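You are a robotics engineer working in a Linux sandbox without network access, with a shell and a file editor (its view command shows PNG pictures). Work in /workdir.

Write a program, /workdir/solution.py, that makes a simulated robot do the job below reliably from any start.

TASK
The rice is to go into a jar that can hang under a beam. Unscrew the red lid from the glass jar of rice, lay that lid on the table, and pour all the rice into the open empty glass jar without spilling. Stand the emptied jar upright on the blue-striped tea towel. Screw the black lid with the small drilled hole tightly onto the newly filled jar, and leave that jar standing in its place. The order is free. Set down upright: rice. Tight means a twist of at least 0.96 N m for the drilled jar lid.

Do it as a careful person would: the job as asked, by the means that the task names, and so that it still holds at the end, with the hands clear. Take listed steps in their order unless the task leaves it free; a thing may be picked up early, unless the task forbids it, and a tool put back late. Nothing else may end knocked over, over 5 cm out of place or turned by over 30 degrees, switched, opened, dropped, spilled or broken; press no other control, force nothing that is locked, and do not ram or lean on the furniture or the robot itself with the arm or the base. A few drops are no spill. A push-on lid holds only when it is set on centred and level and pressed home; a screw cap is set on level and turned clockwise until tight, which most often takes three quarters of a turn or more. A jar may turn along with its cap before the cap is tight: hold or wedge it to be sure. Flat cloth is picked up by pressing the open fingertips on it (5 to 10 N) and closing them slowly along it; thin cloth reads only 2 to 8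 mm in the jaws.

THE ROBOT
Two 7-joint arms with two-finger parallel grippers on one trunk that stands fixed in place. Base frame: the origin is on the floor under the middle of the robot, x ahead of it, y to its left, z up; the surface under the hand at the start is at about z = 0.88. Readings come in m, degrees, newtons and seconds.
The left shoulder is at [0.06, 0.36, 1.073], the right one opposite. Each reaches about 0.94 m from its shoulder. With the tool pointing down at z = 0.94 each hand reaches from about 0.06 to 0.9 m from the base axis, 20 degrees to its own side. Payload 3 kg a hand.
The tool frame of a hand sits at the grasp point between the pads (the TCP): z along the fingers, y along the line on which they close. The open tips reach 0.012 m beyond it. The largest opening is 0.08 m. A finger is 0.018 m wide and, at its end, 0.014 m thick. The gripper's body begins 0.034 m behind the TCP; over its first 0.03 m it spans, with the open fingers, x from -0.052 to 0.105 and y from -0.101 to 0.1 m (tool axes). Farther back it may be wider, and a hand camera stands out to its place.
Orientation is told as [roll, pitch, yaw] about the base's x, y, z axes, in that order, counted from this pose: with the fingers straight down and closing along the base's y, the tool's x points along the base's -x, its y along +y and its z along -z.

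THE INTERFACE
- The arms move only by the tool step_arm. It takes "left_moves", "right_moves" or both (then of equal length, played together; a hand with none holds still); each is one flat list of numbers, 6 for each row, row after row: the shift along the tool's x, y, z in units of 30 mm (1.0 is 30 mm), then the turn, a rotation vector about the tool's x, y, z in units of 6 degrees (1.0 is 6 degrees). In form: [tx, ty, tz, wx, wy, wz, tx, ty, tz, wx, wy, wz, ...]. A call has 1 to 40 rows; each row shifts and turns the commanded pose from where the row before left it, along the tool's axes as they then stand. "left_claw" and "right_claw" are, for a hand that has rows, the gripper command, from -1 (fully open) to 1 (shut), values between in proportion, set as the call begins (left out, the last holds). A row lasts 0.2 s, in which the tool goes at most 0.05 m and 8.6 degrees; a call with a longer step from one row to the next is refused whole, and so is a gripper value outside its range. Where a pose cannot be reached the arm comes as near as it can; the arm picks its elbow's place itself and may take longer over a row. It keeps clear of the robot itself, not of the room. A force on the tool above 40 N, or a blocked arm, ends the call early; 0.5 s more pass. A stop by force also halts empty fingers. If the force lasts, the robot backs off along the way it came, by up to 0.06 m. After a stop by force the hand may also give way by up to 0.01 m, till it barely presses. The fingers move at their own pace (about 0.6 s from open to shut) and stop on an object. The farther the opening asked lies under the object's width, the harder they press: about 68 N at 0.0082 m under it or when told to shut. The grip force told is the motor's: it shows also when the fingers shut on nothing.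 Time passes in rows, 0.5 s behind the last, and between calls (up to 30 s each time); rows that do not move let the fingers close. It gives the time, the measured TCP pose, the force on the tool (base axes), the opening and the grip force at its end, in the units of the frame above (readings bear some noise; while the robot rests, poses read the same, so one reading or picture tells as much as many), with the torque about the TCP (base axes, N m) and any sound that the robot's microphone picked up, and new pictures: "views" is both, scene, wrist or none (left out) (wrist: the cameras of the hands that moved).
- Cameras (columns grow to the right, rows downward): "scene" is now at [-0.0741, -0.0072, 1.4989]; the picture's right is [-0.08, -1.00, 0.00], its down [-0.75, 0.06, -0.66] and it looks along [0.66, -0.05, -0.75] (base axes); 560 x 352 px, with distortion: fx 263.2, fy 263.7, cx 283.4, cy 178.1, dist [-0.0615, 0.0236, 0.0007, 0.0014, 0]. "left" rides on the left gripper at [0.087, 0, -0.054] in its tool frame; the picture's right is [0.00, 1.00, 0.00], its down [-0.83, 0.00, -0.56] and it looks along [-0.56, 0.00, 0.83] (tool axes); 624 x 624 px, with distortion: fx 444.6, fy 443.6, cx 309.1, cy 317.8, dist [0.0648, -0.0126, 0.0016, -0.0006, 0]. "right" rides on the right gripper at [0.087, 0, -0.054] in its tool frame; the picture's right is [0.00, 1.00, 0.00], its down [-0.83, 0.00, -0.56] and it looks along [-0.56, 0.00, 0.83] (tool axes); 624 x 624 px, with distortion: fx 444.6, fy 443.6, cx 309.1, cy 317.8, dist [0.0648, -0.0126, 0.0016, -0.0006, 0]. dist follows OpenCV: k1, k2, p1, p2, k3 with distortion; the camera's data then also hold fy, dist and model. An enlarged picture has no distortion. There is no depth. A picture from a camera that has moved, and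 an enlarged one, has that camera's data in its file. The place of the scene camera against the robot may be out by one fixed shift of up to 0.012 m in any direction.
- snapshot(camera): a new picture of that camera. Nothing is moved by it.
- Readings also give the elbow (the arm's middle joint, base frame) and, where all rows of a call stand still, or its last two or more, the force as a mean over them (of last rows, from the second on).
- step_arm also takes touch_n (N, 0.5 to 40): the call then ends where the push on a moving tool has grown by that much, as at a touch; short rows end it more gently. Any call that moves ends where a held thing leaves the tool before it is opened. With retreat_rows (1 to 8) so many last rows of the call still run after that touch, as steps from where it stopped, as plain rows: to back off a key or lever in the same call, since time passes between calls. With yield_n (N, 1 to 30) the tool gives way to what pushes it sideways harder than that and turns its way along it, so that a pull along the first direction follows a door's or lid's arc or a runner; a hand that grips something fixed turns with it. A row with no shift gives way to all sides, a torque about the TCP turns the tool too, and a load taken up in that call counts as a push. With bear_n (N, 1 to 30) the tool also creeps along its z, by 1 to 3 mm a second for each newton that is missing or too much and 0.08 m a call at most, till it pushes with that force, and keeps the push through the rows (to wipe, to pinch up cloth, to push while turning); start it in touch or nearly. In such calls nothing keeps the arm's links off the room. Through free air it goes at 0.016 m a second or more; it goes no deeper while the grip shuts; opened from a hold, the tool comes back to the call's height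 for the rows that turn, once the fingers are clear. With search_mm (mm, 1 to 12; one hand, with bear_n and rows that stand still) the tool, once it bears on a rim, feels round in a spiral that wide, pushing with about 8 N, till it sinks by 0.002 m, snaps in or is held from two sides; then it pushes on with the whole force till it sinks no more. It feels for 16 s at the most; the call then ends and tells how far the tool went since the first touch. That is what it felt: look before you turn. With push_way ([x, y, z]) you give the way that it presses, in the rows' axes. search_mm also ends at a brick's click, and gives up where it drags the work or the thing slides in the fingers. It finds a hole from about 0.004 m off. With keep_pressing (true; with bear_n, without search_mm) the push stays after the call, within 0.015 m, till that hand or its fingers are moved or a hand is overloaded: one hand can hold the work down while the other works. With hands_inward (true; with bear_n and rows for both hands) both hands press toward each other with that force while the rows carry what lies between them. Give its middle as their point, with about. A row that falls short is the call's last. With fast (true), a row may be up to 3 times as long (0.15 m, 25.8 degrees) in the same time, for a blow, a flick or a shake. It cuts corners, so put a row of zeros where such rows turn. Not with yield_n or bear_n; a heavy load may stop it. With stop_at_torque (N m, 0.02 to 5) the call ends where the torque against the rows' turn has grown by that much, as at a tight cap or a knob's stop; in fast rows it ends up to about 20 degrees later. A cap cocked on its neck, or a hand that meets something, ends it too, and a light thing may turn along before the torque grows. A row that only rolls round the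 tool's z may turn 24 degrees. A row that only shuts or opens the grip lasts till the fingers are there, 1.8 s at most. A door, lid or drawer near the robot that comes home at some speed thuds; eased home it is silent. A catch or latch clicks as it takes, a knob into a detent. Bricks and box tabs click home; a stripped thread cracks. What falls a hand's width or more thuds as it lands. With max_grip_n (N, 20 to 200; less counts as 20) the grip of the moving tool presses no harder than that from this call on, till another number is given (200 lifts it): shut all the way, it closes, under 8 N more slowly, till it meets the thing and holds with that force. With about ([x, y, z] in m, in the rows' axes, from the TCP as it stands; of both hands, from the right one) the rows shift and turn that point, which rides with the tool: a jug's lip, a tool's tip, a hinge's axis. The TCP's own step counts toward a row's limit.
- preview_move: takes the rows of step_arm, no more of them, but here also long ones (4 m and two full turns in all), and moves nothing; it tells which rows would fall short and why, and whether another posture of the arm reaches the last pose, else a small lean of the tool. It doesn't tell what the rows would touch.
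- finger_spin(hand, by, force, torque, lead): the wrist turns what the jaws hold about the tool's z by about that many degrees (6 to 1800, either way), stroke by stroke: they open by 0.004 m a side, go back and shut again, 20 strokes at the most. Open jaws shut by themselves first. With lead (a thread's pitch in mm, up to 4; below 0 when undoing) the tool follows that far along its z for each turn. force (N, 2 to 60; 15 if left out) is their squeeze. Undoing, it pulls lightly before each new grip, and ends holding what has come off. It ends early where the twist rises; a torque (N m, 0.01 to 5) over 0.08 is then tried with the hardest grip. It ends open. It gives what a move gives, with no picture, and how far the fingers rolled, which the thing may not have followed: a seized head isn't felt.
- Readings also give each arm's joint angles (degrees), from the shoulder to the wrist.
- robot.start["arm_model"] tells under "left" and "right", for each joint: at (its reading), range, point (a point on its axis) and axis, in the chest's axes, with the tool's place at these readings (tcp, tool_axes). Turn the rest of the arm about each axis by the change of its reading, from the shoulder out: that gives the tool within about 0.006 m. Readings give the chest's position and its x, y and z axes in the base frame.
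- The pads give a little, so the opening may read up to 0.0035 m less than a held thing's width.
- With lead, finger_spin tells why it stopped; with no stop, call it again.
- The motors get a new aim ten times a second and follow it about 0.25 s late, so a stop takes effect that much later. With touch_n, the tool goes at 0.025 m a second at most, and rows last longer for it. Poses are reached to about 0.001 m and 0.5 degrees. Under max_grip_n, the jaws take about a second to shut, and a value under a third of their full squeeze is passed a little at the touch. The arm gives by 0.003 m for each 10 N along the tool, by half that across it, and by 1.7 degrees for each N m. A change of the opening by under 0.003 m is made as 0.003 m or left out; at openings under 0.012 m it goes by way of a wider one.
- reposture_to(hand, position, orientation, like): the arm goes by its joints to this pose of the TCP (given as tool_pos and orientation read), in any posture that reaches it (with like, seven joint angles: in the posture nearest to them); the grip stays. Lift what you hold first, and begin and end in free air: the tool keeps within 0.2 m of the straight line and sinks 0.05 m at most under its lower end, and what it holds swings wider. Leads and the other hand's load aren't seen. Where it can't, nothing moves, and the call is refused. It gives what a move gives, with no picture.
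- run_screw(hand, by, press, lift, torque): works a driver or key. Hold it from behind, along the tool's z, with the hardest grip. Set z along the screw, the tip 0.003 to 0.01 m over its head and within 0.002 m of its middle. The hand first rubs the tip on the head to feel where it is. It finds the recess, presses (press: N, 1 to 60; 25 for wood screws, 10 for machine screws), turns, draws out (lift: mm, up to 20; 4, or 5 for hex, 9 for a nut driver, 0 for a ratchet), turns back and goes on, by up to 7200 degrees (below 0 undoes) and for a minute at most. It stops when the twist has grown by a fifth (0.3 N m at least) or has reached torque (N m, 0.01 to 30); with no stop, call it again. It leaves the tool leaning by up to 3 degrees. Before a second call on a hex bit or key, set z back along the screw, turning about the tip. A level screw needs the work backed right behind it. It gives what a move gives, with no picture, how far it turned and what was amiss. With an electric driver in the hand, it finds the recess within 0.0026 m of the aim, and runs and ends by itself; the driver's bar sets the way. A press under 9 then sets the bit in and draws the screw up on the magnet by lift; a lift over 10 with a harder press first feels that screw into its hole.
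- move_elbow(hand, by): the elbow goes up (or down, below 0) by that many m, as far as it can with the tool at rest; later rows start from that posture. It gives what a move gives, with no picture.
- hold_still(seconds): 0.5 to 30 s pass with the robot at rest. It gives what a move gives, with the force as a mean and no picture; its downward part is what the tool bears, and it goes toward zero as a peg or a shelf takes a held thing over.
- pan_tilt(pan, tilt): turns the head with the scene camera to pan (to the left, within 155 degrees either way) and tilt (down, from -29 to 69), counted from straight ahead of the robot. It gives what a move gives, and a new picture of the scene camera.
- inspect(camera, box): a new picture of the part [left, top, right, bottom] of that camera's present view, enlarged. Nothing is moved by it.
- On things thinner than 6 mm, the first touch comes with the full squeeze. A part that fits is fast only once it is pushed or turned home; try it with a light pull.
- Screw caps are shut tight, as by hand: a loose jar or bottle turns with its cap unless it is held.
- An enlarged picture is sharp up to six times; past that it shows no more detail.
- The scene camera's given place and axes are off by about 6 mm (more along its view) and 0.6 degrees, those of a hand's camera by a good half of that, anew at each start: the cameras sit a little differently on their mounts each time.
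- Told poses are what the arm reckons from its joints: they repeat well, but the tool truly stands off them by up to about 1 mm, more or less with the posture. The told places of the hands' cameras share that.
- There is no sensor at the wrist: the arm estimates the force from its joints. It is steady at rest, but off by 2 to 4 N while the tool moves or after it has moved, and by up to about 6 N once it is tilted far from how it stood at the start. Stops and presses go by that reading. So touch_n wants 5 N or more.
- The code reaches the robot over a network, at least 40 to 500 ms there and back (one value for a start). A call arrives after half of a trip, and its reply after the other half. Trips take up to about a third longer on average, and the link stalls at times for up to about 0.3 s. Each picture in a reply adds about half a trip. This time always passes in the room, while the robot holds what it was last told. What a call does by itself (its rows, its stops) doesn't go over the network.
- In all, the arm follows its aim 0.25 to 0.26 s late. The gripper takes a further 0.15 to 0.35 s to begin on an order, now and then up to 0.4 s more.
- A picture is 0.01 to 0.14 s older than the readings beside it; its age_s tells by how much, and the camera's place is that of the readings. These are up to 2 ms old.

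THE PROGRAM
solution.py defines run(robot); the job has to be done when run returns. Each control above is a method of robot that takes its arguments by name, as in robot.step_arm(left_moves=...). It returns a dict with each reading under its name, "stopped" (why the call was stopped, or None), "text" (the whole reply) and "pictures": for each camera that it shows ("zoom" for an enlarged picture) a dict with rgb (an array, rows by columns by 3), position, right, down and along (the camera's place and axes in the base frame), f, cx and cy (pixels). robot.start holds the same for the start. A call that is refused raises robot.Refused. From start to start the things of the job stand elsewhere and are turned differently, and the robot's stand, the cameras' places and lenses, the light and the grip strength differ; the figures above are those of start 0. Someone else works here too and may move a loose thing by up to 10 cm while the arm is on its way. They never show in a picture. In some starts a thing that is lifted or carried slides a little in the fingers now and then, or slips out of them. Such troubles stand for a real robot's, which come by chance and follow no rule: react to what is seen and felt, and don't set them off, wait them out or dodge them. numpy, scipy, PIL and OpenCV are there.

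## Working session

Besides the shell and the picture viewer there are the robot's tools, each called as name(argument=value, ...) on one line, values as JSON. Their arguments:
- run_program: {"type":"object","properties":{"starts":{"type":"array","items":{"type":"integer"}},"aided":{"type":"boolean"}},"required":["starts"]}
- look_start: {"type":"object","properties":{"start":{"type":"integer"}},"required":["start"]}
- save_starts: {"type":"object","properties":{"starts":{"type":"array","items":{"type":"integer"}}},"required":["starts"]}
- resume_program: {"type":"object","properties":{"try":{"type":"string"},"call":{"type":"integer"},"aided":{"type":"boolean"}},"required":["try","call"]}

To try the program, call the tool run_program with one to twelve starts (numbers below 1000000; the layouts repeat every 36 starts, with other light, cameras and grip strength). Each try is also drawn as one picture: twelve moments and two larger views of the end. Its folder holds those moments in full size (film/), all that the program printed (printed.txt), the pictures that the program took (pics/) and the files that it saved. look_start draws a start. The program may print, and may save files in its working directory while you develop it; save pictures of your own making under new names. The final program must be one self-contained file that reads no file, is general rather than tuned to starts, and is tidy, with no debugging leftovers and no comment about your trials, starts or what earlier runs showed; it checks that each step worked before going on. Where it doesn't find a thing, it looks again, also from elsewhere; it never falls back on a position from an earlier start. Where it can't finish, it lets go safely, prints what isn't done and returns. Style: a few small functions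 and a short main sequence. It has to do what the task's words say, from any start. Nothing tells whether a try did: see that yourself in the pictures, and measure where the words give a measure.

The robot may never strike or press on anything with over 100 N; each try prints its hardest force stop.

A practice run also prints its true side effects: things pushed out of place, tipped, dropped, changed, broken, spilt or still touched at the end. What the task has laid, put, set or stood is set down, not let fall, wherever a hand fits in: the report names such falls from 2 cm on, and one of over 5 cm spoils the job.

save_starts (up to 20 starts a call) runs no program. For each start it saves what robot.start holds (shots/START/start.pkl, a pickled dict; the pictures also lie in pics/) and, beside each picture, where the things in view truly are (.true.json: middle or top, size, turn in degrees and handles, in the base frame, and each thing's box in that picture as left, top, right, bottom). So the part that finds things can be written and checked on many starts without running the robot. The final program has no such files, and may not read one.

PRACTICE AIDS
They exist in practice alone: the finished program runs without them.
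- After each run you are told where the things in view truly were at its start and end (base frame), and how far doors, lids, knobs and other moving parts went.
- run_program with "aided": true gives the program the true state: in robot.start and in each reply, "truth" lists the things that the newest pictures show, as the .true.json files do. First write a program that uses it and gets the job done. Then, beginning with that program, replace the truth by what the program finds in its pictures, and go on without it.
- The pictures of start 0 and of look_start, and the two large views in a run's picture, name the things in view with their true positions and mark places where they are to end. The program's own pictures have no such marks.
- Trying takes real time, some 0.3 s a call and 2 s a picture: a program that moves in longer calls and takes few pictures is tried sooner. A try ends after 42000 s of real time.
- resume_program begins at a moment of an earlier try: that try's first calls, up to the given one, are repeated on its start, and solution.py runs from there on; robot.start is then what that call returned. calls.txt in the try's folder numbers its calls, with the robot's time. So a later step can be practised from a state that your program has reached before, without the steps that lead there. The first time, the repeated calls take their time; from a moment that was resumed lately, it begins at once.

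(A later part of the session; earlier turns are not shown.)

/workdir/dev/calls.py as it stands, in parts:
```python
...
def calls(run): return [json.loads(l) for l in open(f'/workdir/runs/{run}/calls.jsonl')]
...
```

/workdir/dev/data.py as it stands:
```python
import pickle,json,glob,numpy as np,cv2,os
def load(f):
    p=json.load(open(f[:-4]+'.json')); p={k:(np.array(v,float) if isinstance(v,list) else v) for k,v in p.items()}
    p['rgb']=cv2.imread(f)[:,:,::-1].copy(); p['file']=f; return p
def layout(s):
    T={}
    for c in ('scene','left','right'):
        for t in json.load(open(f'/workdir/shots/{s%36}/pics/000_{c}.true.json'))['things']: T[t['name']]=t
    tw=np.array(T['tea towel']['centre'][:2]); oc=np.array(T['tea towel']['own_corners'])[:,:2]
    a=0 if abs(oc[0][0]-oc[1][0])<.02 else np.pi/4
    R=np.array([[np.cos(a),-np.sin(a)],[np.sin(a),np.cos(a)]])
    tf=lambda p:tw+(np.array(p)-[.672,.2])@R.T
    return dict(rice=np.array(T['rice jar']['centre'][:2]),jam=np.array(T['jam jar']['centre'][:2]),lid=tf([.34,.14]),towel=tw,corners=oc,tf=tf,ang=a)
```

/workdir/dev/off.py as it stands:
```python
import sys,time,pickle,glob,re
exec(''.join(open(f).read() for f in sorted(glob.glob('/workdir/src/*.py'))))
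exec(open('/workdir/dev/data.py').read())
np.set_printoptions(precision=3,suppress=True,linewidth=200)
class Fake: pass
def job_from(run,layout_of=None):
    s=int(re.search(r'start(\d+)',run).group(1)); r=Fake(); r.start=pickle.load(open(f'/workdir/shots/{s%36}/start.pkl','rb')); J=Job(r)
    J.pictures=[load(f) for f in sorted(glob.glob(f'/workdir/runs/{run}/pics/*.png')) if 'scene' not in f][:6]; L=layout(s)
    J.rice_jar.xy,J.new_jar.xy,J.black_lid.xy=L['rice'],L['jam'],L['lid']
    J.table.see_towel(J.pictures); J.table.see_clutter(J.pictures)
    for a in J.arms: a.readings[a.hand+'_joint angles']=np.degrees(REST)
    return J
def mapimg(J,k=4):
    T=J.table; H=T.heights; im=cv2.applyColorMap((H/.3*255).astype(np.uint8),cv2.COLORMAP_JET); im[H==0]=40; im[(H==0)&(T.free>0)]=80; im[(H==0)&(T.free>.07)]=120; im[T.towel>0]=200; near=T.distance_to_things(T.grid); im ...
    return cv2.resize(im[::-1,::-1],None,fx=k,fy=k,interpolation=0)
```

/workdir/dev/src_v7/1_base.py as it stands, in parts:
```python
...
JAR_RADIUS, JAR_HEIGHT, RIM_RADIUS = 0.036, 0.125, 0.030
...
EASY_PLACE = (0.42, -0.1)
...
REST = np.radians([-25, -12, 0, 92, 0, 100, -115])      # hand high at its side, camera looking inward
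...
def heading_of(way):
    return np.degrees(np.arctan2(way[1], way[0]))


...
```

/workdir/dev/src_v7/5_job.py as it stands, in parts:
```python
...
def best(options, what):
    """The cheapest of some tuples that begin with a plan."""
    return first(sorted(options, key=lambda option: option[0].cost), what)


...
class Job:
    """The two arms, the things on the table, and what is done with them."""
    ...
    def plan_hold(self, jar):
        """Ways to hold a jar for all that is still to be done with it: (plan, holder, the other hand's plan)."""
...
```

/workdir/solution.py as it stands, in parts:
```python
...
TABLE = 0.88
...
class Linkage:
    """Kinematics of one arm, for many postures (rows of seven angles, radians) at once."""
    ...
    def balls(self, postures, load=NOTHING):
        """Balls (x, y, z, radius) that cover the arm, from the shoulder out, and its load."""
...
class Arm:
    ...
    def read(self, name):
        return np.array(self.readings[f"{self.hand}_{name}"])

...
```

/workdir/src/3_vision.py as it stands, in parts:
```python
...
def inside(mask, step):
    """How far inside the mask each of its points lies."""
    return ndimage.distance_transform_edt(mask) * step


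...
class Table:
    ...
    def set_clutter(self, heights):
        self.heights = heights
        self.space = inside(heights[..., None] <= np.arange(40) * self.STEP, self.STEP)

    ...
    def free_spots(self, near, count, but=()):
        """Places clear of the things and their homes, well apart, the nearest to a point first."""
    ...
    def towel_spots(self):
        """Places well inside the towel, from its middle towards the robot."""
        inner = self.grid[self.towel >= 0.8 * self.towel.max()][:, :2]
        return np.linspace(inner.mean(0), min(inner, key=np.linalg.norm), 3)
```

```bash
cd /workdir && grep -n "" runs/048_start183/log.txt | sed -n '/ pour/,$p' | cut -c1-260 | head -120
```

```text
36:124 t=227 pour
37:131 t=244    moved rice jar [0.69, -0.214, 0.944] tilt 3  in left [-40   2   5]
38:136 t=254   look right second jar [ 0.662  -0.1073] shift 1.1 match 0.68 err [ 0.  -1.3] tool [-0.4  1.2]
39:137 t=254   slip 44,0.0 at 60 true 41,2 w 0.0698
40:138 t=258   !! pour the rice jar has slid too far in the hand 
41:138 t=258 withdraw
42:140 t=264 carry left 
43:141 t=265 set_down left
44:142 t=271    left {'touch_n': 6} [0.68, -0.2407, 0.9842] F [2.8, -4.1, 3.0] Tz 0.5 -0.14 w 0.0698 g 67.7 eft hand): the force on the tool changed by as much as was asked; the commanded pose now l
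45:143 t=273    moved rice jar [0.686, -0.244, 0.942] tilt 0  in left [-42   5   5]
46:148 t=282 pour
47:148 t=282 hold rice jar
48:148 t=282   plan_hold rice jar [ 0.6839 -0.2397] 12 [('left', 0, np.float64(52.5)), ('left', 0, np.float64(52.7))] 2s
49:154 t=293   look left rice jar [ 0.6884 -0.2457] shift 7.5 match 0.64 err [ 2.4 -1.7] tool [0.  1.7]
50:161 t=306   look right rice jar [ 0.6879 -0.2452] shift 0.7 match 0.68 err [ 1.9 -1.2] tool [1.9 1.2]
51:162 t=310    left {} [0.6823, -0.2459, 0.9446] F [1.1, -1.4, -0.5] Tz 0.09 -0.16 w 0.0797 g 0.1 ft hand): the arm was blocked (forearm on something outside); the commanded pose is now th
52:162 t=310   !! hold the left arm did not get through: stopped in row 9 (left hand): the arm was blocked (forearm on something outside); the commanded pose is now the measured one 
53:162 t=310   !! pour the left arm did not get through: stopped in row 9 (left hand): the arm was blocked (forearm on something outside); the commanded pose is now the measured one 
54:162 t=310 withdraw
55:172 t=331 pour
56:172 t=331 hold rice jar
57:172 t=331   plan_hold rice jar [ 0.6879 -0.2452] 12 [('left', 0, np.float64(52.6)), ('left', 0, np.float64(52.8))] 1s
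58:178 t=341   look left rice jar [ 0.6879 -0.2457] shift 0.5 match 0.62 err [ 1.9 -1.7] tool [-0.   1.7]
59:185 t=354   look right rice jar [ 0.6874 -0.2457] shift 0.5 match 0.68 err [ 1.4 -1.7] tool [1.4 1.7]
60:186 t=357    left {} [0.6818, -0.2465, 0.9435] F [0.7, -2.6, 0.7] Tz 0.21 -0.05 w 0.0797 g 0.1 ft hand): the arm was blocked (forearm on something outside); the commanded pose is now th
61:186 t=357   !! hold the left arm did not get through: stopped in row 8 (left hand): the arm was blocked (forearm on something outside); the commanded pose is now the measured one 
62:186 t=357   !! pour the left arm did not get through: stopped in row 8 (left hand): the arm was blocked (forearm on something outside); the commanded pose is now the measured one 
63:186 t=357 withdraw
64:196 t=379 pour
65:196 t=379 hold rice jar
66:196 t=379   plan_hold rice jar [ 0.6874 -0.2457] 12 [('left', 0, np.float64(52.5)), ('left', 0, np.float64(52.7))] 2s
67:202 t=389   look left rice jar [ 0.6884 -0.2457] shift 1.0 match 0.64 err [ 2.4 -1.7] tool [0.  1.7]
68:209 t=403   look right rice jar [ 0.6874 -0.2457] shift 1.0 match 0.70 err [ 1.4 -1.7] tool [1.4 1.7]
69:210 t=406    left {} [0.6773, -0.246, 0.9426] F [1.3, -2.2, 0.6] Tz 0.16 -0.3 w 0.0797 g 0.1 ft hand): the arm was blocked (forearm on something outside); the commanded pose is now th
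70:210 t=406   !! hold the left arm did not get through: stopped in row 8 (left hand): the arm was blocked (forearm on something outside); the commanded pose is now the measured one 
71:210 t=406   !! pour the left arm did not get through: stopped in row 8 (left hand): the arm was blocked (forearm on something outside); the commanded pose is now the measured one 
72:210 t=406 withdraw
73:221 t=429 pour
74:221 t=429 hold rice jar
75:221 t=429   plan_hold rice jar [ 0.6874 -0.2457] 12 [('left', 0, np.float64(52.5)), ('left', 0, np.float64(52.7))] 1s
76:227 t=438   look left rice jar [ 0.6884 -0.2457] shift 1.0 match 0.64 err [ 2.4 -1.7] tool [0.  1.7]
77:234 t=450   look right rice jar [ 0.6874 -0.2457] shift 1.0 match 0.70 err [ 1.4 -1.7] tool [1.4 1.7]
78:235 t=453    left {} [0.6806, -0.2454, 0.9431] F [-0.1, -1.1, -0.2] Tz 0.01 -0.07 w 0.0797 g 0.0 ft hand): the arm was blocked; the commanded pose is now the measured one
79:235 t=453   !! hold the left arm did not get through: stopped in row 8 (left hand): the arm was blocked; the commanded pose is now the measured one 
80:235 t=453   !! pour the left arm did not get through: stopped in row 8 (left hand): the arm was blocked; the commanded pose is now the measured one 
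81:235 t=453 withdraw
```

View /workdir/runs/048_start183/film.png

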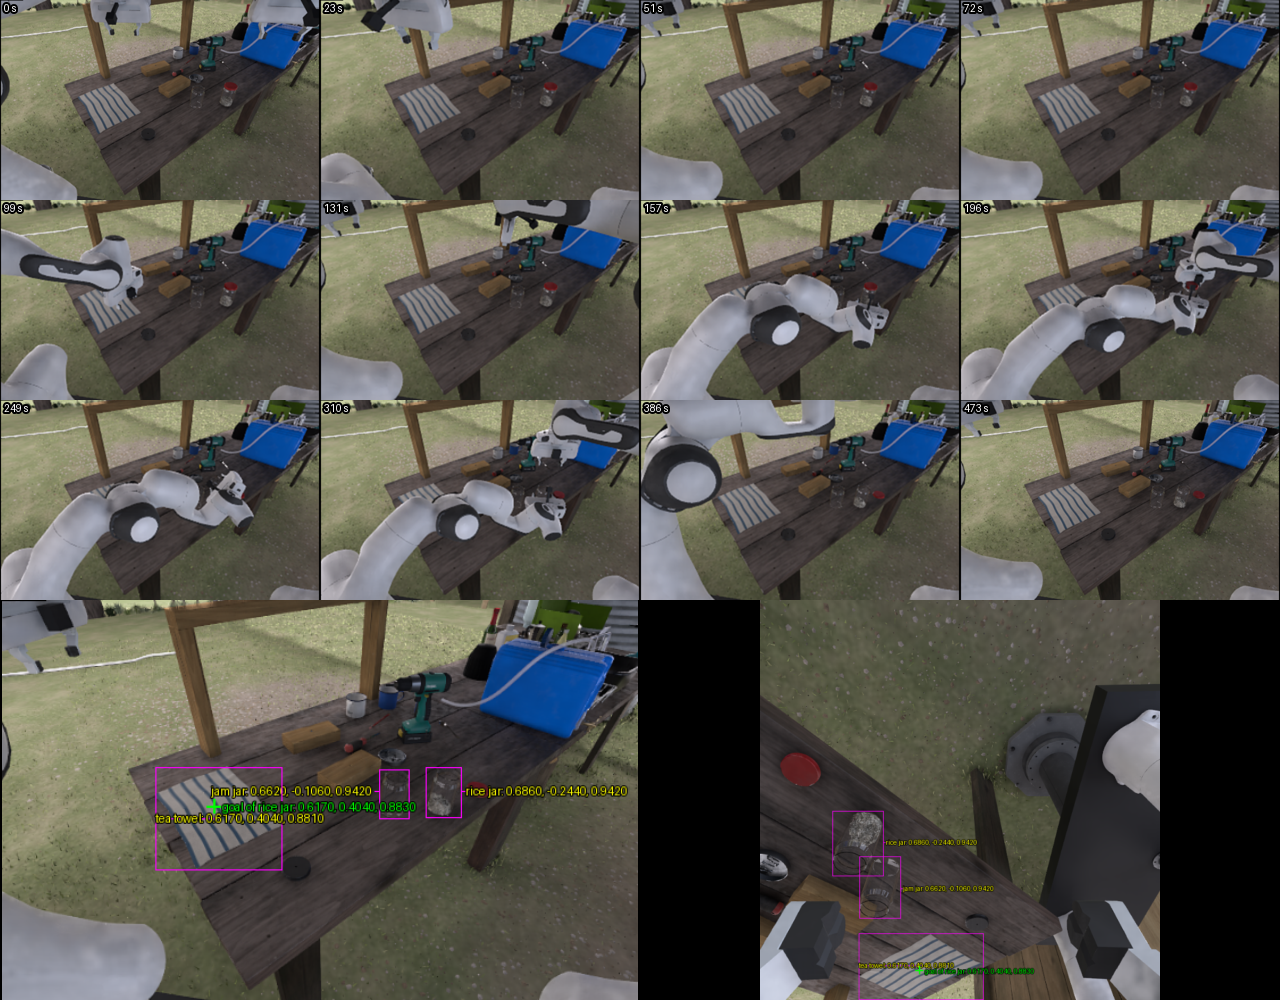

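```bash
cd /workdir && sed -n 1,36p runs/048_start183/log.txt | cut -c1-220; cat > dev/t20.py <<'E'
import json,pickle,sys,numpy as np
exec(open('/workdir/solution.py').read().split('# ---- dev harness')[0])
np.set_printoptions(precision=3,suppress=True,linewidth=200)
S=pickle.load(open('shots/3/start.pkl','rb'))
L=Linkage(S['arm_model']['left'],S['chest position'])
C=[json.loads(l) for l in open('runs/048_start183/calls.jsonl')]
for c in C:
    if c['n'] in (100,101,102,103,104,162,186,210,235) and 'left_tool_pos' in c:
        q=np.radians(c['left_joint angles']); b=L.balls(q[None])[0]
        print(c['n'],c['name'],c['left_tool_pos'],c['left_joint angles'],c['stopped'])
        print('   low',b[7:16,2]-b[7:16,3]-TABLE)
        if c['n']==162: print(b[7:16]); print(c['text'])
E
python3 dev/t20.py; ls runs/048_start183/film runs/048_start183/pics | tail -50
```

```text
0 t=0 look_round
0 t=0 survey
0 t=0 withdraw
28 t=44 check rice jar
34 t=57   look right rice jar [ 0.7    -0.2833] shift 5.0 match 0.70 err [-2.  -2.2] tool [ 2.  -2.2]
34 t=57 check black lid
38 t=62   look right black lid [0.4258 0.1253] shift 4.0 match 0.58 err [ 1.8 -1.8] tool [ 1.8 -1.7]
38 t=62 calibrate left black lid
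49 t=82   look left black lid [0.4248 0.1253] shift 1.0 match 0.65 err [ 0.8 -1.8] tool [-1.1  1.5]
57 t=94   camera_error [-1.1881 -1.0735 -2.    ]
57 t=94 calibrate right black lid
67 t=113   look right black lid [0.4223 0.1293] shift 4.7 match 0.62 err [-1.7  2.3] tool [-2.6 -1.1]
75 t=126   camera_error [-3.2659 -1.458  -0.    ]
75 t=126 check second jar
79 t=133   look right second jar [ 0.661  -0.1068] shift 4.5 match 0.65 err [-1.  -0.8] tool [ 1.2 -0.1]
79 t=133 open_jar
79 t=133 is_capped rice jar red lid
79 t=133   plan_hold second jar [ 0.661  -0.1068] 12 [('left', 0, np.float64(11.2)), ('left', 0, np.float64(11.2))] 3s
79 t=133 unscrew rice jar red lid
79 t=133 hold rice jar
79 t=133   plan_hold rice jar [ 0.7    -0.2833] 12 [('left', -15, np.float64(52.6)), ('left', -15, np.float64(52.7))] 4s
89 t=154   look left rice jar [ 0.704  -0.2823] shift 4.1 match 0.72 err [ 2.  -1.2] tool [0.  0.7]
96 t=166   look right rice jar [ 0.7025 -0.2828] shift 1.6 match 0.76 err [ 0.5 -1.7] tool [0.9 1.6]
99 t=171   look right rice jar [ 0.7015 -0.2848] shift 2.2 match 0.77 err [ 0.5 -1.8] tool [0.9 1.6]
111 t=196    moved jar lid [0.7, -0.285, 1.007] tilt 1  in left [62  2  3] in right [-2  0  5]
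111 t=196    right {'touch_n': 8} [0.7018, -0.2849, 1.0119] F [-0.6, 1.9, -2.6] Tz -0.34 0.12 w 0.0666 g 67.2 ght hand): the force on the tool changed by as much as was asked; the commanded pose now l
117 t=209    moved jar lid [0.701, -0.284, 1.018] tilt 1  in left [73  0  3] in right [-1 -1  2]
117 t=209    right {'touch_n': 8} [0.7022, -0.2843, 1.0199] F [-0.9, 1.0, -0.9] Tz -0.32 -0.02 w 0.0678 g 68.0 
118 t=211    moved jar lid [0.701, -0.285, 1.063] tilt 1  in right [-1  0  2]
118 t=211 lay_down red lid
118 t=211 carry right 
119 t=216 set_down right
120 t=220    right {'touch_n': 6} [0.7895, -0.3804, 0.8932] F [0.4, -0.8, 0.2] Tz 0.07 0.06 w 0.0678 g 68.1 
121 t=223    moved jar lid [0.789, -0.379, 0.885] tilt 0  in right [-1 -1  8]
124 t=227   look right red lid [ 0.7885 -0.3804] shift 1.0 match 0.72 err [-0.5 -1.4] tool [0.7 1.3]
124 t=227 pour
100 step_arm [0.6984, -0.2814, 0.9427] [45.5, 66.5, 7.4, 54.0, -131.3, 46.8, -46.0] None
   low [0.182 0.17  0.231 0.192 0.154 0.09  0.052 0.013 0.062]
101 step_arm [0.6984, -0.2814, 0.9427] [45.5, 66.5, 7.4, 54.0, -131.3, 46.8, -46.0] None
   low [0.182 0.17  0.231 0.192 0.154 0.09  0.052 0.013 0.062]
102 step_arm [0.6984, -0.2814, 0.9427] [45.5, 66.5, 7.4, 54.0, -131.3, 46.8, -46.0] None
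   low [0.182 0.17  0.231 0.192 0.154 0.09  0.052 0.013 0.062]
103 step_arm [0.6984, -0.2814, 0.9427] [45.5, 66.5, 7.4, 54.0, -131.3, 46.8, -46.0] None
   low [0.182 0.17  0.231 0.192 0.154 0.09  0.052 0.013 0.062]
104 step_arm [0.6981, -0.282, 0.9427] [45.5, 66.5, 7.5, 54.0, -131.2, 46.7, -46.2] None
   low [0.182 0.17  0.231 0.192 0.154 0.09  0.052 0.013 0.062]
162 step_arm [0.6823, -0.2459, 0.9446] [38.9, 63.6, 23.1, 64.4, -130.1, 68.4, -53.9] stopped in row 9 (left hand): the arm was blocked (forearm on something outside); the commanded pose is now the measured one
   low [0.215 0.18  0.242 0.2   0.157 0.086 0.043 0.001 0.057]
[[ 0.251  0.106  1.163  0.068]
 [ 0.322  0.166  1.128  0.068]
 [ 0.35   0.085  1.187  0.065]
 [ 0.378  0.028  1.145  0.065]
 [ 0.406 -0.03   1.102  0.065]
 [ 0.42  -0.014  1.021  0.055]
 [ 0.448 -0.072  0.978  0.055]
 [ 0.476 -0.129  0.936  0.055]
 [ 0.476 -0.174  0.997  0.06 ]]
t: 309.8
left_tool_pos: [0.6823, -0.2459, 0.9446]
left_orientation: [-96.7, 89.8, 83.1]
left_contact_force: [1.1, -1.4, -0.5]
left_wrist_torque: [0.1, -0.2, 0.09]
left_width: 0.0797
left_grip_force: 0.1
left_joint angles: [38.9, 63.6, 23.1, 64.4, -130.1, 68.4, -53.9]
left_elbow: [0.2859, 0.1358, 1.1461]
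right_tool_pos: [0.684, -0.24, 1.1453]
right_orientation: [0.3, 0.1, -179.9]
right_contact_force: [-1.9, 0.4, -1.7]
right_wrist_torque: [0.06, -0.22, -0.16]
right_width: 0.0797
right_grip_force: 0.1
right_joint angles: [131.6, -41.7, -96.0, 87.2, -41.7, 88.2, -144.8]
right_elbow: [0.2652, -0.468, 1.3029]
left joints allow a turn about the tool's z of: [160.0, -180.0]
the left forearm leant on something, up to 14 N
chest position: [-0.0002, -0.0001, 1.073]
chest axes: [[1.0, 0.0, 0.0001], [0.0, 1.0, 0.0], [-0.0001, 0.0, 1.0]]
head pan, tilt: [6.1, 40.4]
stops so far: 1
stopped in row 9 (left hand): the arm was blocked (forearm on something outside); the commanded pose is now the measured one
186 step_arm [0.6818, -0.2465, 0.9435] [40.0, 63.3, 21.2, 64.3, -128.9, 67.7, -52.9] stopped in row 8 (left hand): the arm was blocked (forearm on something outside); the commanded pose is now the measured one
   low [0.215 0.182 0.243 0.201 0.158 0.087 0.044 0.001 0.056]
210 step_arm [0.6773, -0.246, 0.9426] [40.4, 62.8, 21.0, 65.3, -128.3, 68.4, -52.9] stopped in row 8 (left hand): the arm was blocked (forearm on something outside); the commanded pose is now the measured one
   low [0.217 0.185 0.245 0.202 0.159 0.087 0.044 0.001 0.056]
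235 step_arm [0.6806, -0.2454, 0.9431] [40.2, 63.3, 21.2, 64.4, -128.2, 68.1, -53.1] stopped in row 8 (left hand): the arm was blocked; the commanded pose is now the measured one
   low [0.215 0.182 0.243 0.2   0.158 0.086 0.043 0.001 0.056]
062_left.json
062_left.png
065_left.json
065_left.png
067_left.json
067_left.png
070_left.json
070_left.png
072_left.json
072_left.png
085_right.json
085_right.png
087_right.json
087_right.png
090_right.json
090_right.png
092_right.json
092_right.png
094_right.json
094_right.png
099_right.json
099_right.png
111_left.json
111_left.png
120_right.json
120_right.png
123_right.json
123_right.png
153_right.json
153_right.png
167_right.json
167_right.png
168_left.json
168_left.png
188_left.json
188_left.png
195_right.json
195_right.png
214_left.json
214_left.png
222_right.json
222_right.png
241_left.json
241_left.png
248_right.json
248_right.png
268_left.json
268_left.png
275_right.json
275_right.png
```

```bash
cd /workdir && grep -l "leant" runs/*/calls.jsonl | tr '\n' ' '; cat > dev/t21.py <<'E'
import json,pickle,sys,glob,re,numpy as np
exec(open('/workdir/solution.py').read().split('# ---- dev harness')[0])
np.set_printoptions(precision=3,suppress=True,linewidth=200)
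out=[]
for run in sorted(glob.glob('runs/0[34]*/calls.jsonl')):
    m=re.search(r'start(\d+)',run)
    if not m: continue
    st=int(m[1]); S=pickle.load(open(f'shots/{st%36}/start.pkl','rb'))
    C=[json.loads(l) for l in open(run)]
    for h in ('left','right'):
        L=Linkage(S['arm_model'][h],S['chest position'])
        cs=[c for c in C if h+'_joint angles' in c]
        b=L.balls(np.radians([c[h+'_joint angles'] for c in cs])); low=b[...,2]-b[...,3]-TABLE
        i,j=np.unravel_index(low[:,9:16].argmin(),low[:,9:16].shape)
        hl=low[:,16:]; hl[:,8:12]=1
        k,l=np.unravel_index(hl.argmin(),hl.shape)
        out.append((low[i,9+j],run[5:-12],h,cs[i]['n'],j+9,b[i,9+j],hl[k,l],l,cs[k]['n']))
        for c in cs:
            if h=='left' and 'leant' in c.get('text',''): print(run[5:-12],c['n'],[x for x in c['text'].split('\n') if 'leant' in x])
for o in sorted(out,key=lambda o:o[0])[:22]: print('%.3f'%o[0],*o[1:6])
print()
for o in sorted(out,key=lambda o:o[6])[:10]: print('%.3f'%o[6],o[1],o[2],o[7],o[8])
E
python3 dev/t21.py; cat dev/plan_all.py
```

```text
runs/017_start41/calls.jsonl runs/048_start183/calls.jsonl 048_start183 162 ['the left forearm leant on something, up to 14 N']
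048_start183 163 ['the left forearm leant on something, up to 11 N']
048_start183 164 ['the left forearm leant on something, up to 10 N']
048_start183 165 ['the left forearm leant on something, up to 10 N']
048_start183 166 ['the left forearm leant on something, up to 9 N']
048_start183 167 ['the left forearm leant on something, up to 7 N']
048_start183 168 ['the left forearm leant on something, up to 7 N']
048_start183 186 ['the left forearm leant on something, up to 15 N']
048_start183 187 ['the left forearm leant on something, up to 11 N']
048_start183 188 ['the left forearm leant on something, up to 10 N']
048_start183 189 ['the left forearm leant on something, up to 9 N']
048_start183 190 ['the left forearm leant on something, up to 10 N']
048_start183 191 ['the left forearm leant on something, up to 5 N']
048_start183 192 ['the left forearm leant on something, up to 5 N']
048_start183 210 ['the left forearm leant on something, up to 29 N']
048_start183 212 ['the left forearm leant on something, up to 5 N']
048_start183 213 ['the left forearm leant on something, up to 4 N']
048_start183 235 ['the left forearm leant on something, up to 28 N']
048_start183 236 ['the left forearm leant on something, up to 10 N']
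048_start183 237 ['the left forearm leant on something, up to 8 N']
048_start183 238 ['the left forearm leant on something, up to 11 N']
048_start183 239 ['the left forearm leant on something, up to 9 N']
-0.009 035_start100 left 98 14 [ 0.374 -0.21   0.926  0.055]
-0.008 044_start136 left 96 14 [ 0.374 -0.211  0.927  0.055]
-0.008 048_start172 left 110 14 [ 0.376 -0.211  0.927  0.055]
-0.007 048_start208 left 99 14 [ 0.373 -0.209  0.928  0.055]
0.001 048_start183 left 235 14 [ 0.473 -0.131  0.936  0.055]
0.009 032_start74 right 198 14 [0.575 0.022 0.944 0.055]
0.013 048_start219 left 107 14 [ 0.527 -0.115  0.948  0.055]
0.013 039_start111 left 112 14 [ 0.528 -0.114  0.948  0.055]
0.013 044_start147 left 111 14 [ 0.526 -0.115  0.948  0.055]
0.014 043_start111 left 102 14 [ 0.528 -0.115  0.949  0.055]
0.014 031_start39 left 168 14 [ 0.526 -0.116  0.949  0.055]
0.014 047_start128 left 104 14 [ 0.341 -0.138  0.949  0.055]
0.017 047_start131 right 159 14 [0.558 0.001 0.952 0.055]
0.019 047_start134 left 156 14 [0.615 0.082 0.954 0.055]
0.030 031_start71 right 146 14 [ 0.528 -0.008  0.965  0.055]
0.032 031_start49 right 251 14 [ 0.552 -0.337  0.967  0.055]
0.037 035_start103 left 155 14 [0.465 0.092 0.972 0.055]
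0.038 031_start54 right 336 14 [ 0.452 -0.119  0.973  0.055]
0.040 047_start162 left 105 15 [0.756 0.232 0.98  0.06 ]
0.040 033_start65 right 155 14 [ 0.576 -0.032  0.975  0.055]
0.043 048_start162 left 105 15 [0.755 0.232 0.983 0.06 ]
0.044 030_start41 left 101 14 [ 0.247 -0.055  0.979  0.055]

0.004 035_start100 left 15 158
0.005 047_start128 left 15 154
0.007 043_start117 left 15 154
0.007 043_start121 left 15 199
0.007 034_start94 left 15 169
0.008 033_start80 left 15 158
0.008 039_start109 left 15 246
0.008 035_start91 left 15 196
0.008 047_start162 left 15 105
0.008 034_start92 left 15 233
exec(open('/workdir/dev/off.py').read())
def job_synth(s):
    r=Fake(); r.start=pickle.load(open(f'/workdir/shots/{s}/start.pkl','rb')); J=Job(r); L=layout(s); T=J.table
    J.rice_jar.xy,J.new_jar.xy,J.black_lid.xy=L['rice'],L['jam'],L['lid']
    a=L['ang']; R=np.array([[np.cos(a),-np.sin(a)],[np.sin(a),np.cos(a)]]); p=(T.grid[...,:2]-L['towel'])@R+[.672,.2]; H=np.zeros(p.shape[:2])
    box=lambda cx,cy,hx,hy:(abs(p[...,0]-cx)<hx)&(abs(p[...,1]-cy)<hy)
    for cx,cy,hx,hy,h in ((.54,-.21,.055,.105,.1),(.53,-.4,.05,.05,.05),(.56,-.586,.08,.08,.27),(.78,-.22,.06,.11,.08)): H[box(cx,cy,hx,hy)]=h
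    T.set_clutter(H); tw=box(.672,.21,.18,.115); T.towel=inside(tw,.01); T.free=inside((H==0)&~tw&box(.57,-.15,.4,.49),.01)
    for a in J.arms: a.readings[a.hand+'_joint angles']=np.degrees(REST)
    return J
def solve(J,jar):
    out=''; w=J.plan_hold(jar)
    if not w:
        home=jar.xy
        for i,jar.xy in enumerate(J.table.free_spots(EASY_PLACE,8,[jar])):
            w=J.plan_hold(jar)
            if w: break
        spot=jar.xy; jar.xy=home; ok=[a.hand[0]+'%.0f'%p.cost for a in J.arms for room in [J.room(a,[jar],[REST])] for p in plan_set_down(plan_pick(room,jar,BY_NECK),room,[spot],BY_NECK)[:1]]; jar.xy=spot
        out+=f' MOVE{i} {spot} {ok}'
    n=len(w); w=best(w,'') if w else None
    return w,out+' | '+('%s az %4d %4.1f (%d)'%(w[1].hand[0],heading_of(w[0].legs[0][0][:3,2]),w[0].cost,n) if w else 'NONE')
if __name__=='__main__':
  for s in map(int,sys.argv[1:]):
    J=job_synth(s); t=time.time(); w,out=solve(J,J.rice_jar)
    if w:
        holder=w[1]; J.rice_jar.xy=None; room=J.room(holder); plans=plan_set_down(plan_pour([Plan([w[0].legs[1][-1:]],[w[0].postures[1]])],room,J.new_jar.xy),room,J.table.towel_spots(),BY_SIDE)
        for i,p in enumerate(plans):
            v=J.plan_view(J.other(holder),J.new_jar,p)
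            if v: break
        out+=' view %d/%d %s'%(i,len(plans),v and '%.1f'%v[0].cost)+' top z %.2f %.2f'%tuple(max(q[2,3] for q in p.legs[k])-.942 for k in (1,3))
        J.rice_jar.xy=p.legs[3][-1][:2,3]; J.rice_jar.top=JAR_HEIGHT
    print(f'{s:2d}',out,solve(J,J.new_jar)[1],'%.0fs'%(time.time()-t),flush=True)
```

```bash
cd /workdir && cat dev/off.py; nproc; grep -h "plan_hold" runs/04[3-8]*/log.txt | sed 's/np.float64//g' | awk '{$1="";$2=""; print}' | sort | uniq | cut -c1-150 | head -90
```

```text
import sys,time,pickle,glob,re
exec(''.join(open(f).read() for f in sorted(glob.glob('/workdir/src/*.py'))))
exec(open('/workdir/dev/data.py').read())
np.set_printoptions(precision=3,suppress=True,linewidth=200)
class Fake: pass
def job_from(run,layout_of=None):
    s=int(re.search(r'start(\d+)',run).group(1)); r=Fake(); r.start=pickle.load(open(f'/workdir/shots/{s%36}/start.pkl','rb')); J=Job(r)
    J.pictures=[load(f) for f in sorted(glob.glob(f'/workdir/runs/{run}/pics/*.png')) if 'scene' not in f][:6]; L=layout(s)
    J.rice_jar.xy,J.new_jar.xy,J.black_lid.xy=L['rice'],L['jam'],L['lid']
    J.table.see_towel(J.pictures); J.table.see_clutter(J.pictures)
    for a in J.arms: a.readings[a.hand+'_joint angles']=np.degrees(REST)
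    return J
def mapimg(J,k=4):
    T=J.table; H=T.heights; im=cv2.applyColorMap((H/.3*255).astype(np.uint8),cv2.COLORMAP_JET); im[H==0]=40; im[(H==0)&(T.free>0)]=80; im[(H==0)&(T.free>.07)]=120; im[T.towel>0]=200; near=T.distance_to_things(T.grid); im[(near>.03)&(near<.04)]=(255,0,255)
    return cv2.resize(im[::-1,::-1],None,fx=k,fy=k,interpolation=0)
2
  plan_hold rice jar [ 0.2162 -0.1678] 6 [('left', -45, (53.4)), ('left', -45, (53.6))] 3s
  plan_hold rice jar [ 0.2308 -0.0445] 12 [('left', -120, (52.5)), ('left', -120, (52.6))] 13s
  plan_hold rice jar [ 0.2407 -0.2622] 0 [] 1s
  plan_hold rice jar [ 0.2572 -0.2072] 12 [('left', -45, (64.6)), ('left', -45, (64.7))] 2s
  plan_hold rice jar [ 0.2792 -0.2417] 0 [] 2s
  plan_hold rice jar [ 0.282 -0.28 ] 0 [] 4s
  plan_hold rice jar [ 0.29 -0.11] 12 [('left', -30, (58.6)), ('left', -30, (58.8))] 3s
  plan_hold rice jar [ 0.2977 -0.2938] 12 [('left', -105, (50.7)), ('left', -105, (50.8))] 9s
  plan_hold rice jar [ 0.3 -0.04] 12 [('left', -15, (48.8)), ('left', -15, (49.1))] 3s
  plan_hold rice jar [ 0.3 -0.16] 12 [('left', -45, (51.7)), ('left', -45, (52.2))] 2s
  plan_hold rice jar [ 0.3 -0.17] 12 [('left', -30, (57.5)), ('left', -30, (57.6))] 3s
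  plan_hold rice jar [ 0.3 -0.214] 10 [('left', -45, (61.4)), ('left', -45, (61.5))] 2s
  plan_hold rice jar [ 0.31 -0.1 ] 12 [('left', -15, (48.3)), ('left', -15, (48.5))] 8s
  plan_hold rice jar [ 0.3382 -0.2732] 13 [('left', -120, (49.2)), ('left', -120, (49.2))] 9s
  plan_hold rice jar [ 0.35 -0.03] 12 [('left', -150, (47.9)), ('left', -150, (48.1))] 5s
  plan_hold rice jar [ 0.35 -0.13] 12 [('left', 0, (58.3)), ('left', 0, (58.5))] 3s
  plan_hold rice jar [ 0.35 -0.17] 24 [('left', -120, (44.3)), ('left', -120, (44.3))] 5s
  plan_hold rice jar [ 0.3557 -0.3143] 0 [] 1s
  plan_hold rice jar [ 0.36 -0.05] 12 [('left', 15, (46.2)), ('left', 15, (46.3))] 7s
  plan_hold rice jar [ 0.36 -0.09] 12 [('left', -120, (47.3)), ('left', -120, (47.3))] 6s
  plan_hold rice jar [ 0.36 -0.11] 24 [('left', -135, (43.3)), ('left', -135, (43.3))] 7s
  plan_hold rice jar [ 0.3608 -0.1083] 24 [('left', -135, (43.3)), ('left', -135, (43.3))] 7s
  plan_hold rice jar [ 0.3687 -0.2078] 16 [('left', -120, (45.7)), ('left', -120, (45.8))] 8s
  plan_hold rice jar [ 0.38 -0.2577] 10 [('right', 90, (54.3)), ('right', 90, (54.4))] 3s
  plan_hold rice jar [ 0.3822 -0.3762] 0 [] 1s
  plan_hold rice jar [ 0.395 -0.39 ] 12 [('left', -90, (49.0)), ('left', -90, (49.0))] 10s
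  plan_hold rice jar [ 0.3987 -0.3692] 12 [('left', -75, (55.3)), ('left', -75, (55.3))] 6s
  plan_hold rice jar [ 0.409 -0.2213] 12 [('left', -15, (51.8)), ('left', -15, (51.9))] 4s
  plan_hold rice jar [ 0.41 -0.04] 12 [('left', -150, (47.3)), ('left', -150, (47.5))] 6s
  plan_hold rice jar [ 0.41 -0.04] 18 [('left', -150, (43.1)), ('left', -150, (43.2))] 8s
  plan_hold rice jar [ 0.41 -0.16] 12 [('left', -105, (44.5)), ('left', -105, (44.5))] 7s
  plan_hold rice jar [ 0.41 -0.16] 12 [('left', -90, (49.8)), ('left', -90, (49.9))] 3s
  plan_hold rice jar [ 0.41 -0.16] 12 [('left', 0, (59.1)), ('left', 0, (59.6))] 3s
  plan_hold rice jar [ 0.42 -0.03] 24 [('left', 15, (46.6)), ('left', 15, (46.9))] 7s
  plan_hold rice jar [ 0.42 -0.1 ] 0 [] 2s
  plan_hold rice jar [ 0.42 -0.1 ] 12 [('left', -120, (47.9)), ('left', -120, (48.0))] 5s
  plan_hold rice jar [ 0.42 -0.1 ] 12 [('left', -135, (42.6)), ('left', -135, (42.6))] 11s
  plan_hold rice jar [ 0.42 -0.22] 0 [] 0s
  plan_hold rice jar [ 0.4228 -0.344 ] 6 [('left', -45, (68.1)), ('left', -45, (68.9))] 2s
  plan_hold rice jar [ 0.43 -0.21] 0 [] 1s
  plan_hold rice jar [ 0.43 -0.22] 8 [('left', -15, (60.1)), ('left', -15, (60.5))] 2s
  plan_hold rice jar [ 0.4645 -0.3475] 1 [('left', -30, (57.4))] 1s
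  plan_hold rice jar [ 0.47 -0.03] 12 [('left', -135, (42.8)), ('left', -135, (42.9))] 8s
  plan_hold rice jar [ 0.47 -0.05] 16 [('left', -120, (47.0)), ('left', -120, (47.1))] 6s
  plan_hold rice jar [ 0.48 -0.04] 15 [('left', -15, (47.3)), ('left', -15, (47.7))] 7s
  plan_hold rice jar [ 0.48 -0.08] 22 [('left', 0, (48.8)), ('left', 0, (49.2))] 8s
  plan_hold rice jar [ 0.48 -0.08] 22 [('left', 0, (48.8)), ('left', 0, (49.2))] 9s
  plan_hold rice jar [ 0.48 -0.09] 12 [('left', -105, (42.9)), ('left', -105, (42.9))] 9s
  plan_hold rice jar [ 0.49 -0.08] 23 [('left', 0, (49.1)), ('left', 0, (49.1))] 9s
  plan_hold rice jar [ 0.53 -0.12] 24 [('left', 0, (48.0)), ('left', 0, (48.4))] 14s
  plan_hold rice jar [ 0.53 -0.12] 24 [('left', 0, (48.0)), ('left', 0, (48.4))] 8s
  plan_hold rice jar [ 0.54 -0.12] 24 [('left', 0, (48.2)), ('left', 0, (48.2))] 9s
  plan_hold rice jar [ 0.57 -0.17] 24 [('left', 0, (48.0)), ('left', 0, (48.4))] 17s
  plan_hold rice jar [ 0.57 -0.17] 24 [('left', 0, (48.0)), ('left', 0, (48.4))] 8s
  plan_hold rice jar [ 0.58 -0.17] 12 [('left', 0, (48.3)), ('left', 0, (48.3))] 13s
  plan_hold rice jar [ 0.6083 -0.2617] 12 [('left', 15, (53.3)), ('left', 15, (53.6))] 5s
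  plan_hold rice jar [ 0.6088 -0.2698] 12 [('left', 15, (53.7)), ('left', 15, (53.9))] 3s
  plan_hold rice jar [ 0.6097 -0.268 ] 12 [('left', 15, (53.5)), ('left', 15, (53.7))] 2s
  plan_hold rice jar [ 0.62 -0.21] 12 [('left', 0, (48.5)), ('left', 0, (48.9))] 4s
  plan_hold rice jar [ 0.63 -0.21] 12 [('left', 0, (48.8)), ('left', 0, (48.9))] 4s
  plan_hold rice jar [ 0.6833 -0.0513] 12 [('left', -120, (43.6)), ('left', -120, (43.6))] 7s
  plan_hold rice jar [ 0.6835 -0.051 ] 12 [('left', -120, (43.7)), ('left', -120, (43.7))] 7s
  plan_hold rice jar [ 0.6839 -0.2397] 12 [('left', 0, (52.5)), ('left', 0, (52.7))] 2s
  plan_hold rice jar [ 0.6845 -0.051 ] 12 [('left', -105, (44.3)), ('left', -105, (44.3))] 12s
  plan_hold rice jar [ 0.6874 -0.2457] 12 [('left', 0, (52.5)), ('left', 0, (52.7))] 1s
  plan_hold rice jar [ 0.6874 -0.2457] 12 [('left', 0, (52.5)), ('left', 0, (52.7))] 2s
  plan_hold rice jar [ 0.6879 -0.2452] 12 [('left', 0, (52.6)), ('left', 0, (52.8))] 1s
  plan_hold rice jar [ 0.69 -0.19] 12 [('left', 15, (51.5)), ('left', 15, (51.7))] 1s
  plan_hold rice jar [ 0.699 -0.2828] 12 [('left', -15, (52.6)), ('left', -15, (52.7))] 5s
  plan_hold rice jar [ 0.7 -0.2833] 12 [('left', -15, (52.6)), ('left', -15, (52.7))] 4s
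  plan_hold rice jar [ 0.7003 -0.2797] 12 [('left', -15, (52.8)), ('left', -15, (52.9))] 2s
  plan_hold rice jar [ 0.7005 -0.283 ] 12 [('left', -15, (52.6)), ('left', -15, (52.8))] 5s
  plan_hold rice jar [ 0.7382 -0.3568] 0 [] 1s
  plan_hold rice jar [ 0.7408 -0.3582] 0 [] 1s
  plan_hold rice jar [ 0.741 -0.3575] 0 [] 1s
  plan_hold rice jar [0.29 0.01] 12 [('right', 15, (58.6)), ('right', 15, (58.7))] 5s
  plan_hold rice jar [0.2935 0.0025] 22 [('left', -150, (54.1)), ('left', -150, (54.1))] 6s
  plan_hold rice jar [0.34 0.09] 24 [('left', 15, (48.9)), ('left', 15, (49.0))] 8s
  plan_hold rice jar [0.3401 0.089 ] 24 [('left', 15, (48.8)), ('left', 15, (48.9))] 7s
  plan_hold rice jar [0.35 0.03] 17 [('left', 0, (51.4)), ('left', 0, (51.4))] 6s
  plan_hold rice jar [0.36 0.06] 24 [('left', 30, (48.3)), ('left', 30, (48.3))] 12s
  plan_hold rice jar [0.36 0.07] 24 [('left', 30, (48.1)), ('left', 30, (48.5))] 10s
  plan_hold rice jar [0.36 0.07] 24 [('left', 30, (48.1)), ('left', 30, (48.5))] 11s
  plan_hold rice jar [0.3693 0.0096] 24 [('left', 15, (46.7)), ('left', 15, (46.9))] 5s
  plan_hold rice jar [0.37 0.01] 24 [('left', 15, (46.7)), ('left', 15, (46.9))] 5s
  plan_hold rice jar [0.38 0.12] 24 [('left', -105, (48.0)), ('left', -105, (48.0))] 11s
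  plan_hold rice jar [0.38 0.13] 24 [('left', -120, (47.2)), ('left', -120, (47.2))] 10s
  plan_hold rice jar [0.38 0.13] 24 [('left', -120, (47.2)), ('left', -120, (47.2))] 11s
  plan_hold rice jar [0.3896 0.0195] 24 [('left', -150, (48.0)), ('left', -150, (48.2))] 6s
  plan_hold rice jar [0.39 0.02] 24 [('left', -150, (48.0)), ('left', -150, (48.2))] 6s
```

```bash
cd /workdir && grep -h "did not get through" runs/*/printed.txt runs/*/log.txt 2>/dev/null | sed 's/.*did not get through: //; s/row [0-9]*/row N/; s/[0-9.]* N/X N/' | cut -c1-140 | sort | uniq -c | sort -rn; grep -l "did not get through" runs/*/log.txt | tr '\n' ' '
```

```text
      6 stopped in rowX N (left hand): the arm was blocked (forearm on something outside); the commanded pose is now the measured one 
      5 stopped in rowX N (right hand): the force on the tool passed its limit at 40 N (the readings are from after the stop); the commanded pose is
      3 stopped in rowX N (right hand): the force on the tool passed its limit at 48 N (the readings are from after the stop); the commanded pose is
      3 stopped in rowX N (left hand): the force on the tool passed its limit at 65 N (the readings are from after the stop); the commanded pose is 
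      3 stopped in rowX N (left hand): the force on the tool passed its limit at 40 N (the readings are from after the stop); the commanded pose is 
      3 stopped in rowX N (left hand): the arm was blocked (forearm on something outside); the commanded pose is now the measured one.
      3 stopped (left hand): the held thing left the tool; the commanded pose is now the measured one
      3 out of reach.
      3 out of reach
      2 {reply['stopped'] or 'out of reach'}")
      2 stopped in rowX N (right hand): the force on the tool passed its limit at 72 N (the readings are from after the stop); the commanded pose is
      2 stopped in rowX N (right hand): the force on the tool passed its limit at 61 N (the readings are from after the stop); the commanded pose is
      2 stopped in rowX N (right hand): the force on the tool passed its limit at 60 N (the readings are from after the stop); the commanded pose is
      2 stopped in rowX N (right hand): the force on the tool passed its limit at 49 N (the readings are from after the stop); the commanded pose is
      2 stopped in rowX N (right hand): it sank and bears again, or is held from two sides; the commanded pose is now the measured one.
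      2 stopped in rowX N (right hand): it sank and bears again, or is held from two sides; the commanded pose is now the measured one
      2 stopped in rowX N (left hand): the arm was blocked; the commanded pose is now the measured one 
      1 stopped in rowX N (right hand): the torque grew by the amount asked; the commanded pose is now the measured one.
      1 stopped in rowX N (right hand): the torque grew by the amount asked; the commanded pose is now the measured one
      1 stopped in rowX N (right hand): the held thing left the tool; the commanded pose is now the measured one.
      1 stopped in rowX N (right hand): the held thing left the tool; the commanded pose is now the measured one
      1 stopped in rowX N (right hand): the force on the tool passed its limit at 68 N (the readings are from after the stop); the commanded pose is
      1 stopped in rowX N (right hand): the force on the tool passed its limit at 58 N (the readings are from after the stop); the commanded pose is
      1 stopped in rowX N (right hand): the force on the tool passed its limit at 55 N (the readings are from after the stop); the commanded pose is
      1 stopped in rowX N (left hand): the force on the tool passed its limit at 52 N (the readings are from after the stop); the commanded pose is 
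      1 stopped in rowX N (left hand): the arm was blocked; the commanded pose is now the measured one.
runs/016_start38/log.txt runs/016_start41/log.txt runs/017_start41/log.txt runs/023_start37/log.txt runs/023_start41/log.txt runs/023_start42/log.txt runs/030_start42/log.txt runs/032_start72/log.txt runs/032_start74/log.txt runs/034_start94/log.txt runs/048_start183/log.txt 
```

```bash
cd /workdir && cat > dev/plan_all.py <<'E'
exec(open('/workdir/dev/off.py').read())
def job_synth(s):
    r=Fake(); r.start=pickle.load(open(f'/workdir/shots/{s}/start.pkl','rb')); J=Job(r); L=layout(s); T=J.table
    J.rice_jar.xy,J.new_jar.xy,J.black_lid.xy=L['rice'],L['jam'],L['lid']
    a=L['ang']; R=np.array([[np.cos(a),-np.sin(a)],[np.sin(a),np.cos(a)]]); p=(T.grid[...,:2]-L['towel'])@R+[.672,.2]; H=np.zeros(p.shape[:2])
    box=lambda cx,cy,hx,hy:(abs(p[...,0]-cx)<hx)&(abs(p[...,1]-cy)<hy)
    for cx,cy,hx,hy,h in ((.54,-.21,.055,.105,.1),(.53,-.4,.05,.05,.05),(.56,-.586,.08,.08,.27),(.78,-.22,.06,.11,.08)): H[box(cx,cy,hx,hy)]=h
    T.set_clutter(H); tw=box(.672,.21,.18,.115); T.towel=inside(tw,.01); T.free=inside((H==0)&~tw&box(.57,-.15,.4,.49),.01)
    for a in J.arms: a.readings[a.hand+'_joint angles']=np.degrees(REST)
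    return J
def solve(J,jar):
    out=''; w=J.plan_hold(jar)
    if not w:
        home=jar.xy
        for i,jar.xy in enumerate(J.table.free_spots(EASY_PLACE,8,[jar])):
            w=J.plan_hold(jar)
            if w: break
        out+=f' MOVE{i}'
    n=len(w); w=best(w,'') if w else None
    if w:
        b=w[1].links.balls(np.array(w[0].postures))[:,9:16]; low=(b[...,2]-b[...,3]-TABLE).min()
    return w,out+' | '+('%s az %4d %4.1f (%d) low %.3f'%(w[1].hand[0],heading_of(w[0].legs[0][0][:3,2]),w[0].cost,n,low) if w else 'NONE')
if __name__=='__main__':
  for s in map(int,sys.argv[1:]):
    J=job_synth(s); t=time.time(); w,out=solve(J,J.rice_jar)
    J.rice_jar.xy=J.table.towel_spots()[0]; J.rice_jar.top=JAR_HEIGHT
    print(f'{s:2d}',out,solve(J,J.new_jar)[1],flush=True)
E
export OMP_NUM_THREADS=1 OPENBLAS_NUM_THREADS=1; (python3 dev/plan_all.py $(seq 0 17) > dev/pa1.txt 2>&1 & python3 dev/plan_all.py $(seq 18 35) > dev/pa2.txt 2>&1; wait); cat dev/pa1.txt dev/pa2.txt > dev/pa_old.txt; cat dev/pa_old.txt
```

```text
 0  | l az -105 48.9 (12) low 0.080  | l az  180 12.5 (19) low 0.068
 1  MOVE0 | l az -105 44.1 (12) low 0.081  | l az    0 11.7 (12) low 0.055
 2  MOVE0 | l az  -14 58.1 (12) low 0.052  | l az   29 11.6 (24) low 0.053
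 3  | l az  -14 52.5 (12) low 0.013  | l az    0 11.2 (12) low 0.050
 4  | l az  -30 53.9 (12) low 0.073  | r az  119 12.7 (24) low 0.073
 5  | l az  -30 58.2 (12) low 0.044  | l az   14 11.3 (17) low 0.057
 6  | l az  -30 58.5 (10) low 0.061  | l az   14 11.7 (24) low 0.063
 7  | l az  -90 48.4 (12) low 0.085  | l az   14 11.1 (24) low 0.052
 8  | l az -105 55.9 (12) low 0.089  | l az  -90 11.7 (20) low 0.082
 9  | l az -105 47.5 (12) low 0.074  | l az   29 11.8 (24) low 0.049
10  | l az  -14 51.8 (12) low 0.050  | l az    0 11.1 (21) low 0.056
11  | l az  -45 67.7 (10) low 0.073  | l az   29 12.0 (24) low 0.056
12  MOVE0 | l az  -90 55.3 (12) low 0.087  | r az  119 14.0 (16) low 0.076
13  MOVE0 | l az    0 49.0 (24) low 0.058  | r az   90 11.0 (24) low 0.033
14  | l az -120 49.3 (12) low 0.076  | r az  105 11.5 (24) low 0.063
15  MOVE1 | l az  -14 59.7 (3) low 0.051  | l az   14 11.6 (24) low 0.063
16  | l az  -45 54.7 (10) low 0.074  | l az  -14 11.3 (12) low 0.056
17  | l az  -45 64.9 (4) low 0.066  | l az   29 12.0 (24) low 0.059
18  | r az    0 57.8 (12) low 0.070  MOVE0 | r az  105 11.0 (24) low 0.040
19  | r az   14 56.3 (12) low 0.087  | l az    0 11.1 (24) low 0.058
20  | l az  -30 57.6 (12) low 0.010  | l az   14 11.3 (21) low 0.054
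21  MOVE0 | l az  -14 48.7 (12) low 0.075  | l az  -14 11.4 (13) low 0.060
22  | l az -120 50.8 (15) low 0.079  | r az  119 12.2 (15) low 0.071
23  | l az  -30 65.6 (8) low 0.061  | l az   29 11.9 (24) low 0.058
24  | l az -120 45.4 (16) low 0.077  | r az  119 11.9 (20) low 0.052
25  | l az -105 50.6 (12) low 0.085  | l az  -90 11.7 (20) low 0.082
26  MOVE0 | r az  -14 59.8 (1) low 0.079  | l az   29 11.9 (24) low 0.068
27  MOVE0 | l az  -14 51.0 (12) low 0.075  | l az    0 11.4 (19) low 0.054
28  | l az   14 53.2 (10) low -0.008  | r az  119 11.0 (24) low 0.050
29  | l az  -14 61.0 (2) low 0.048  | l az   29 11.7 (24) low 0.058
30  MOVE7 | NONE  | l az   14 11.9 (18) low 0.052
31  | l az   14 49.0 (22) low 0.055  | l az  -14 11.2 (13) low 0.053
32  | l az -105 44.2 (12) low 0.078  | r az  119 12.0 (21) low 0.073
33  | l az  -45 54.0 (12) low 0.078  | l az    0 11.2 (12) low 0.052
34  | l az  -90 50.4 (22) low 0.089  | r az  119 13.4 (22) low 0.069
35  MOVE0 | l az    0 56.9 (1) low 0.055  | l az -105 12.4 (24) low 0.083
```

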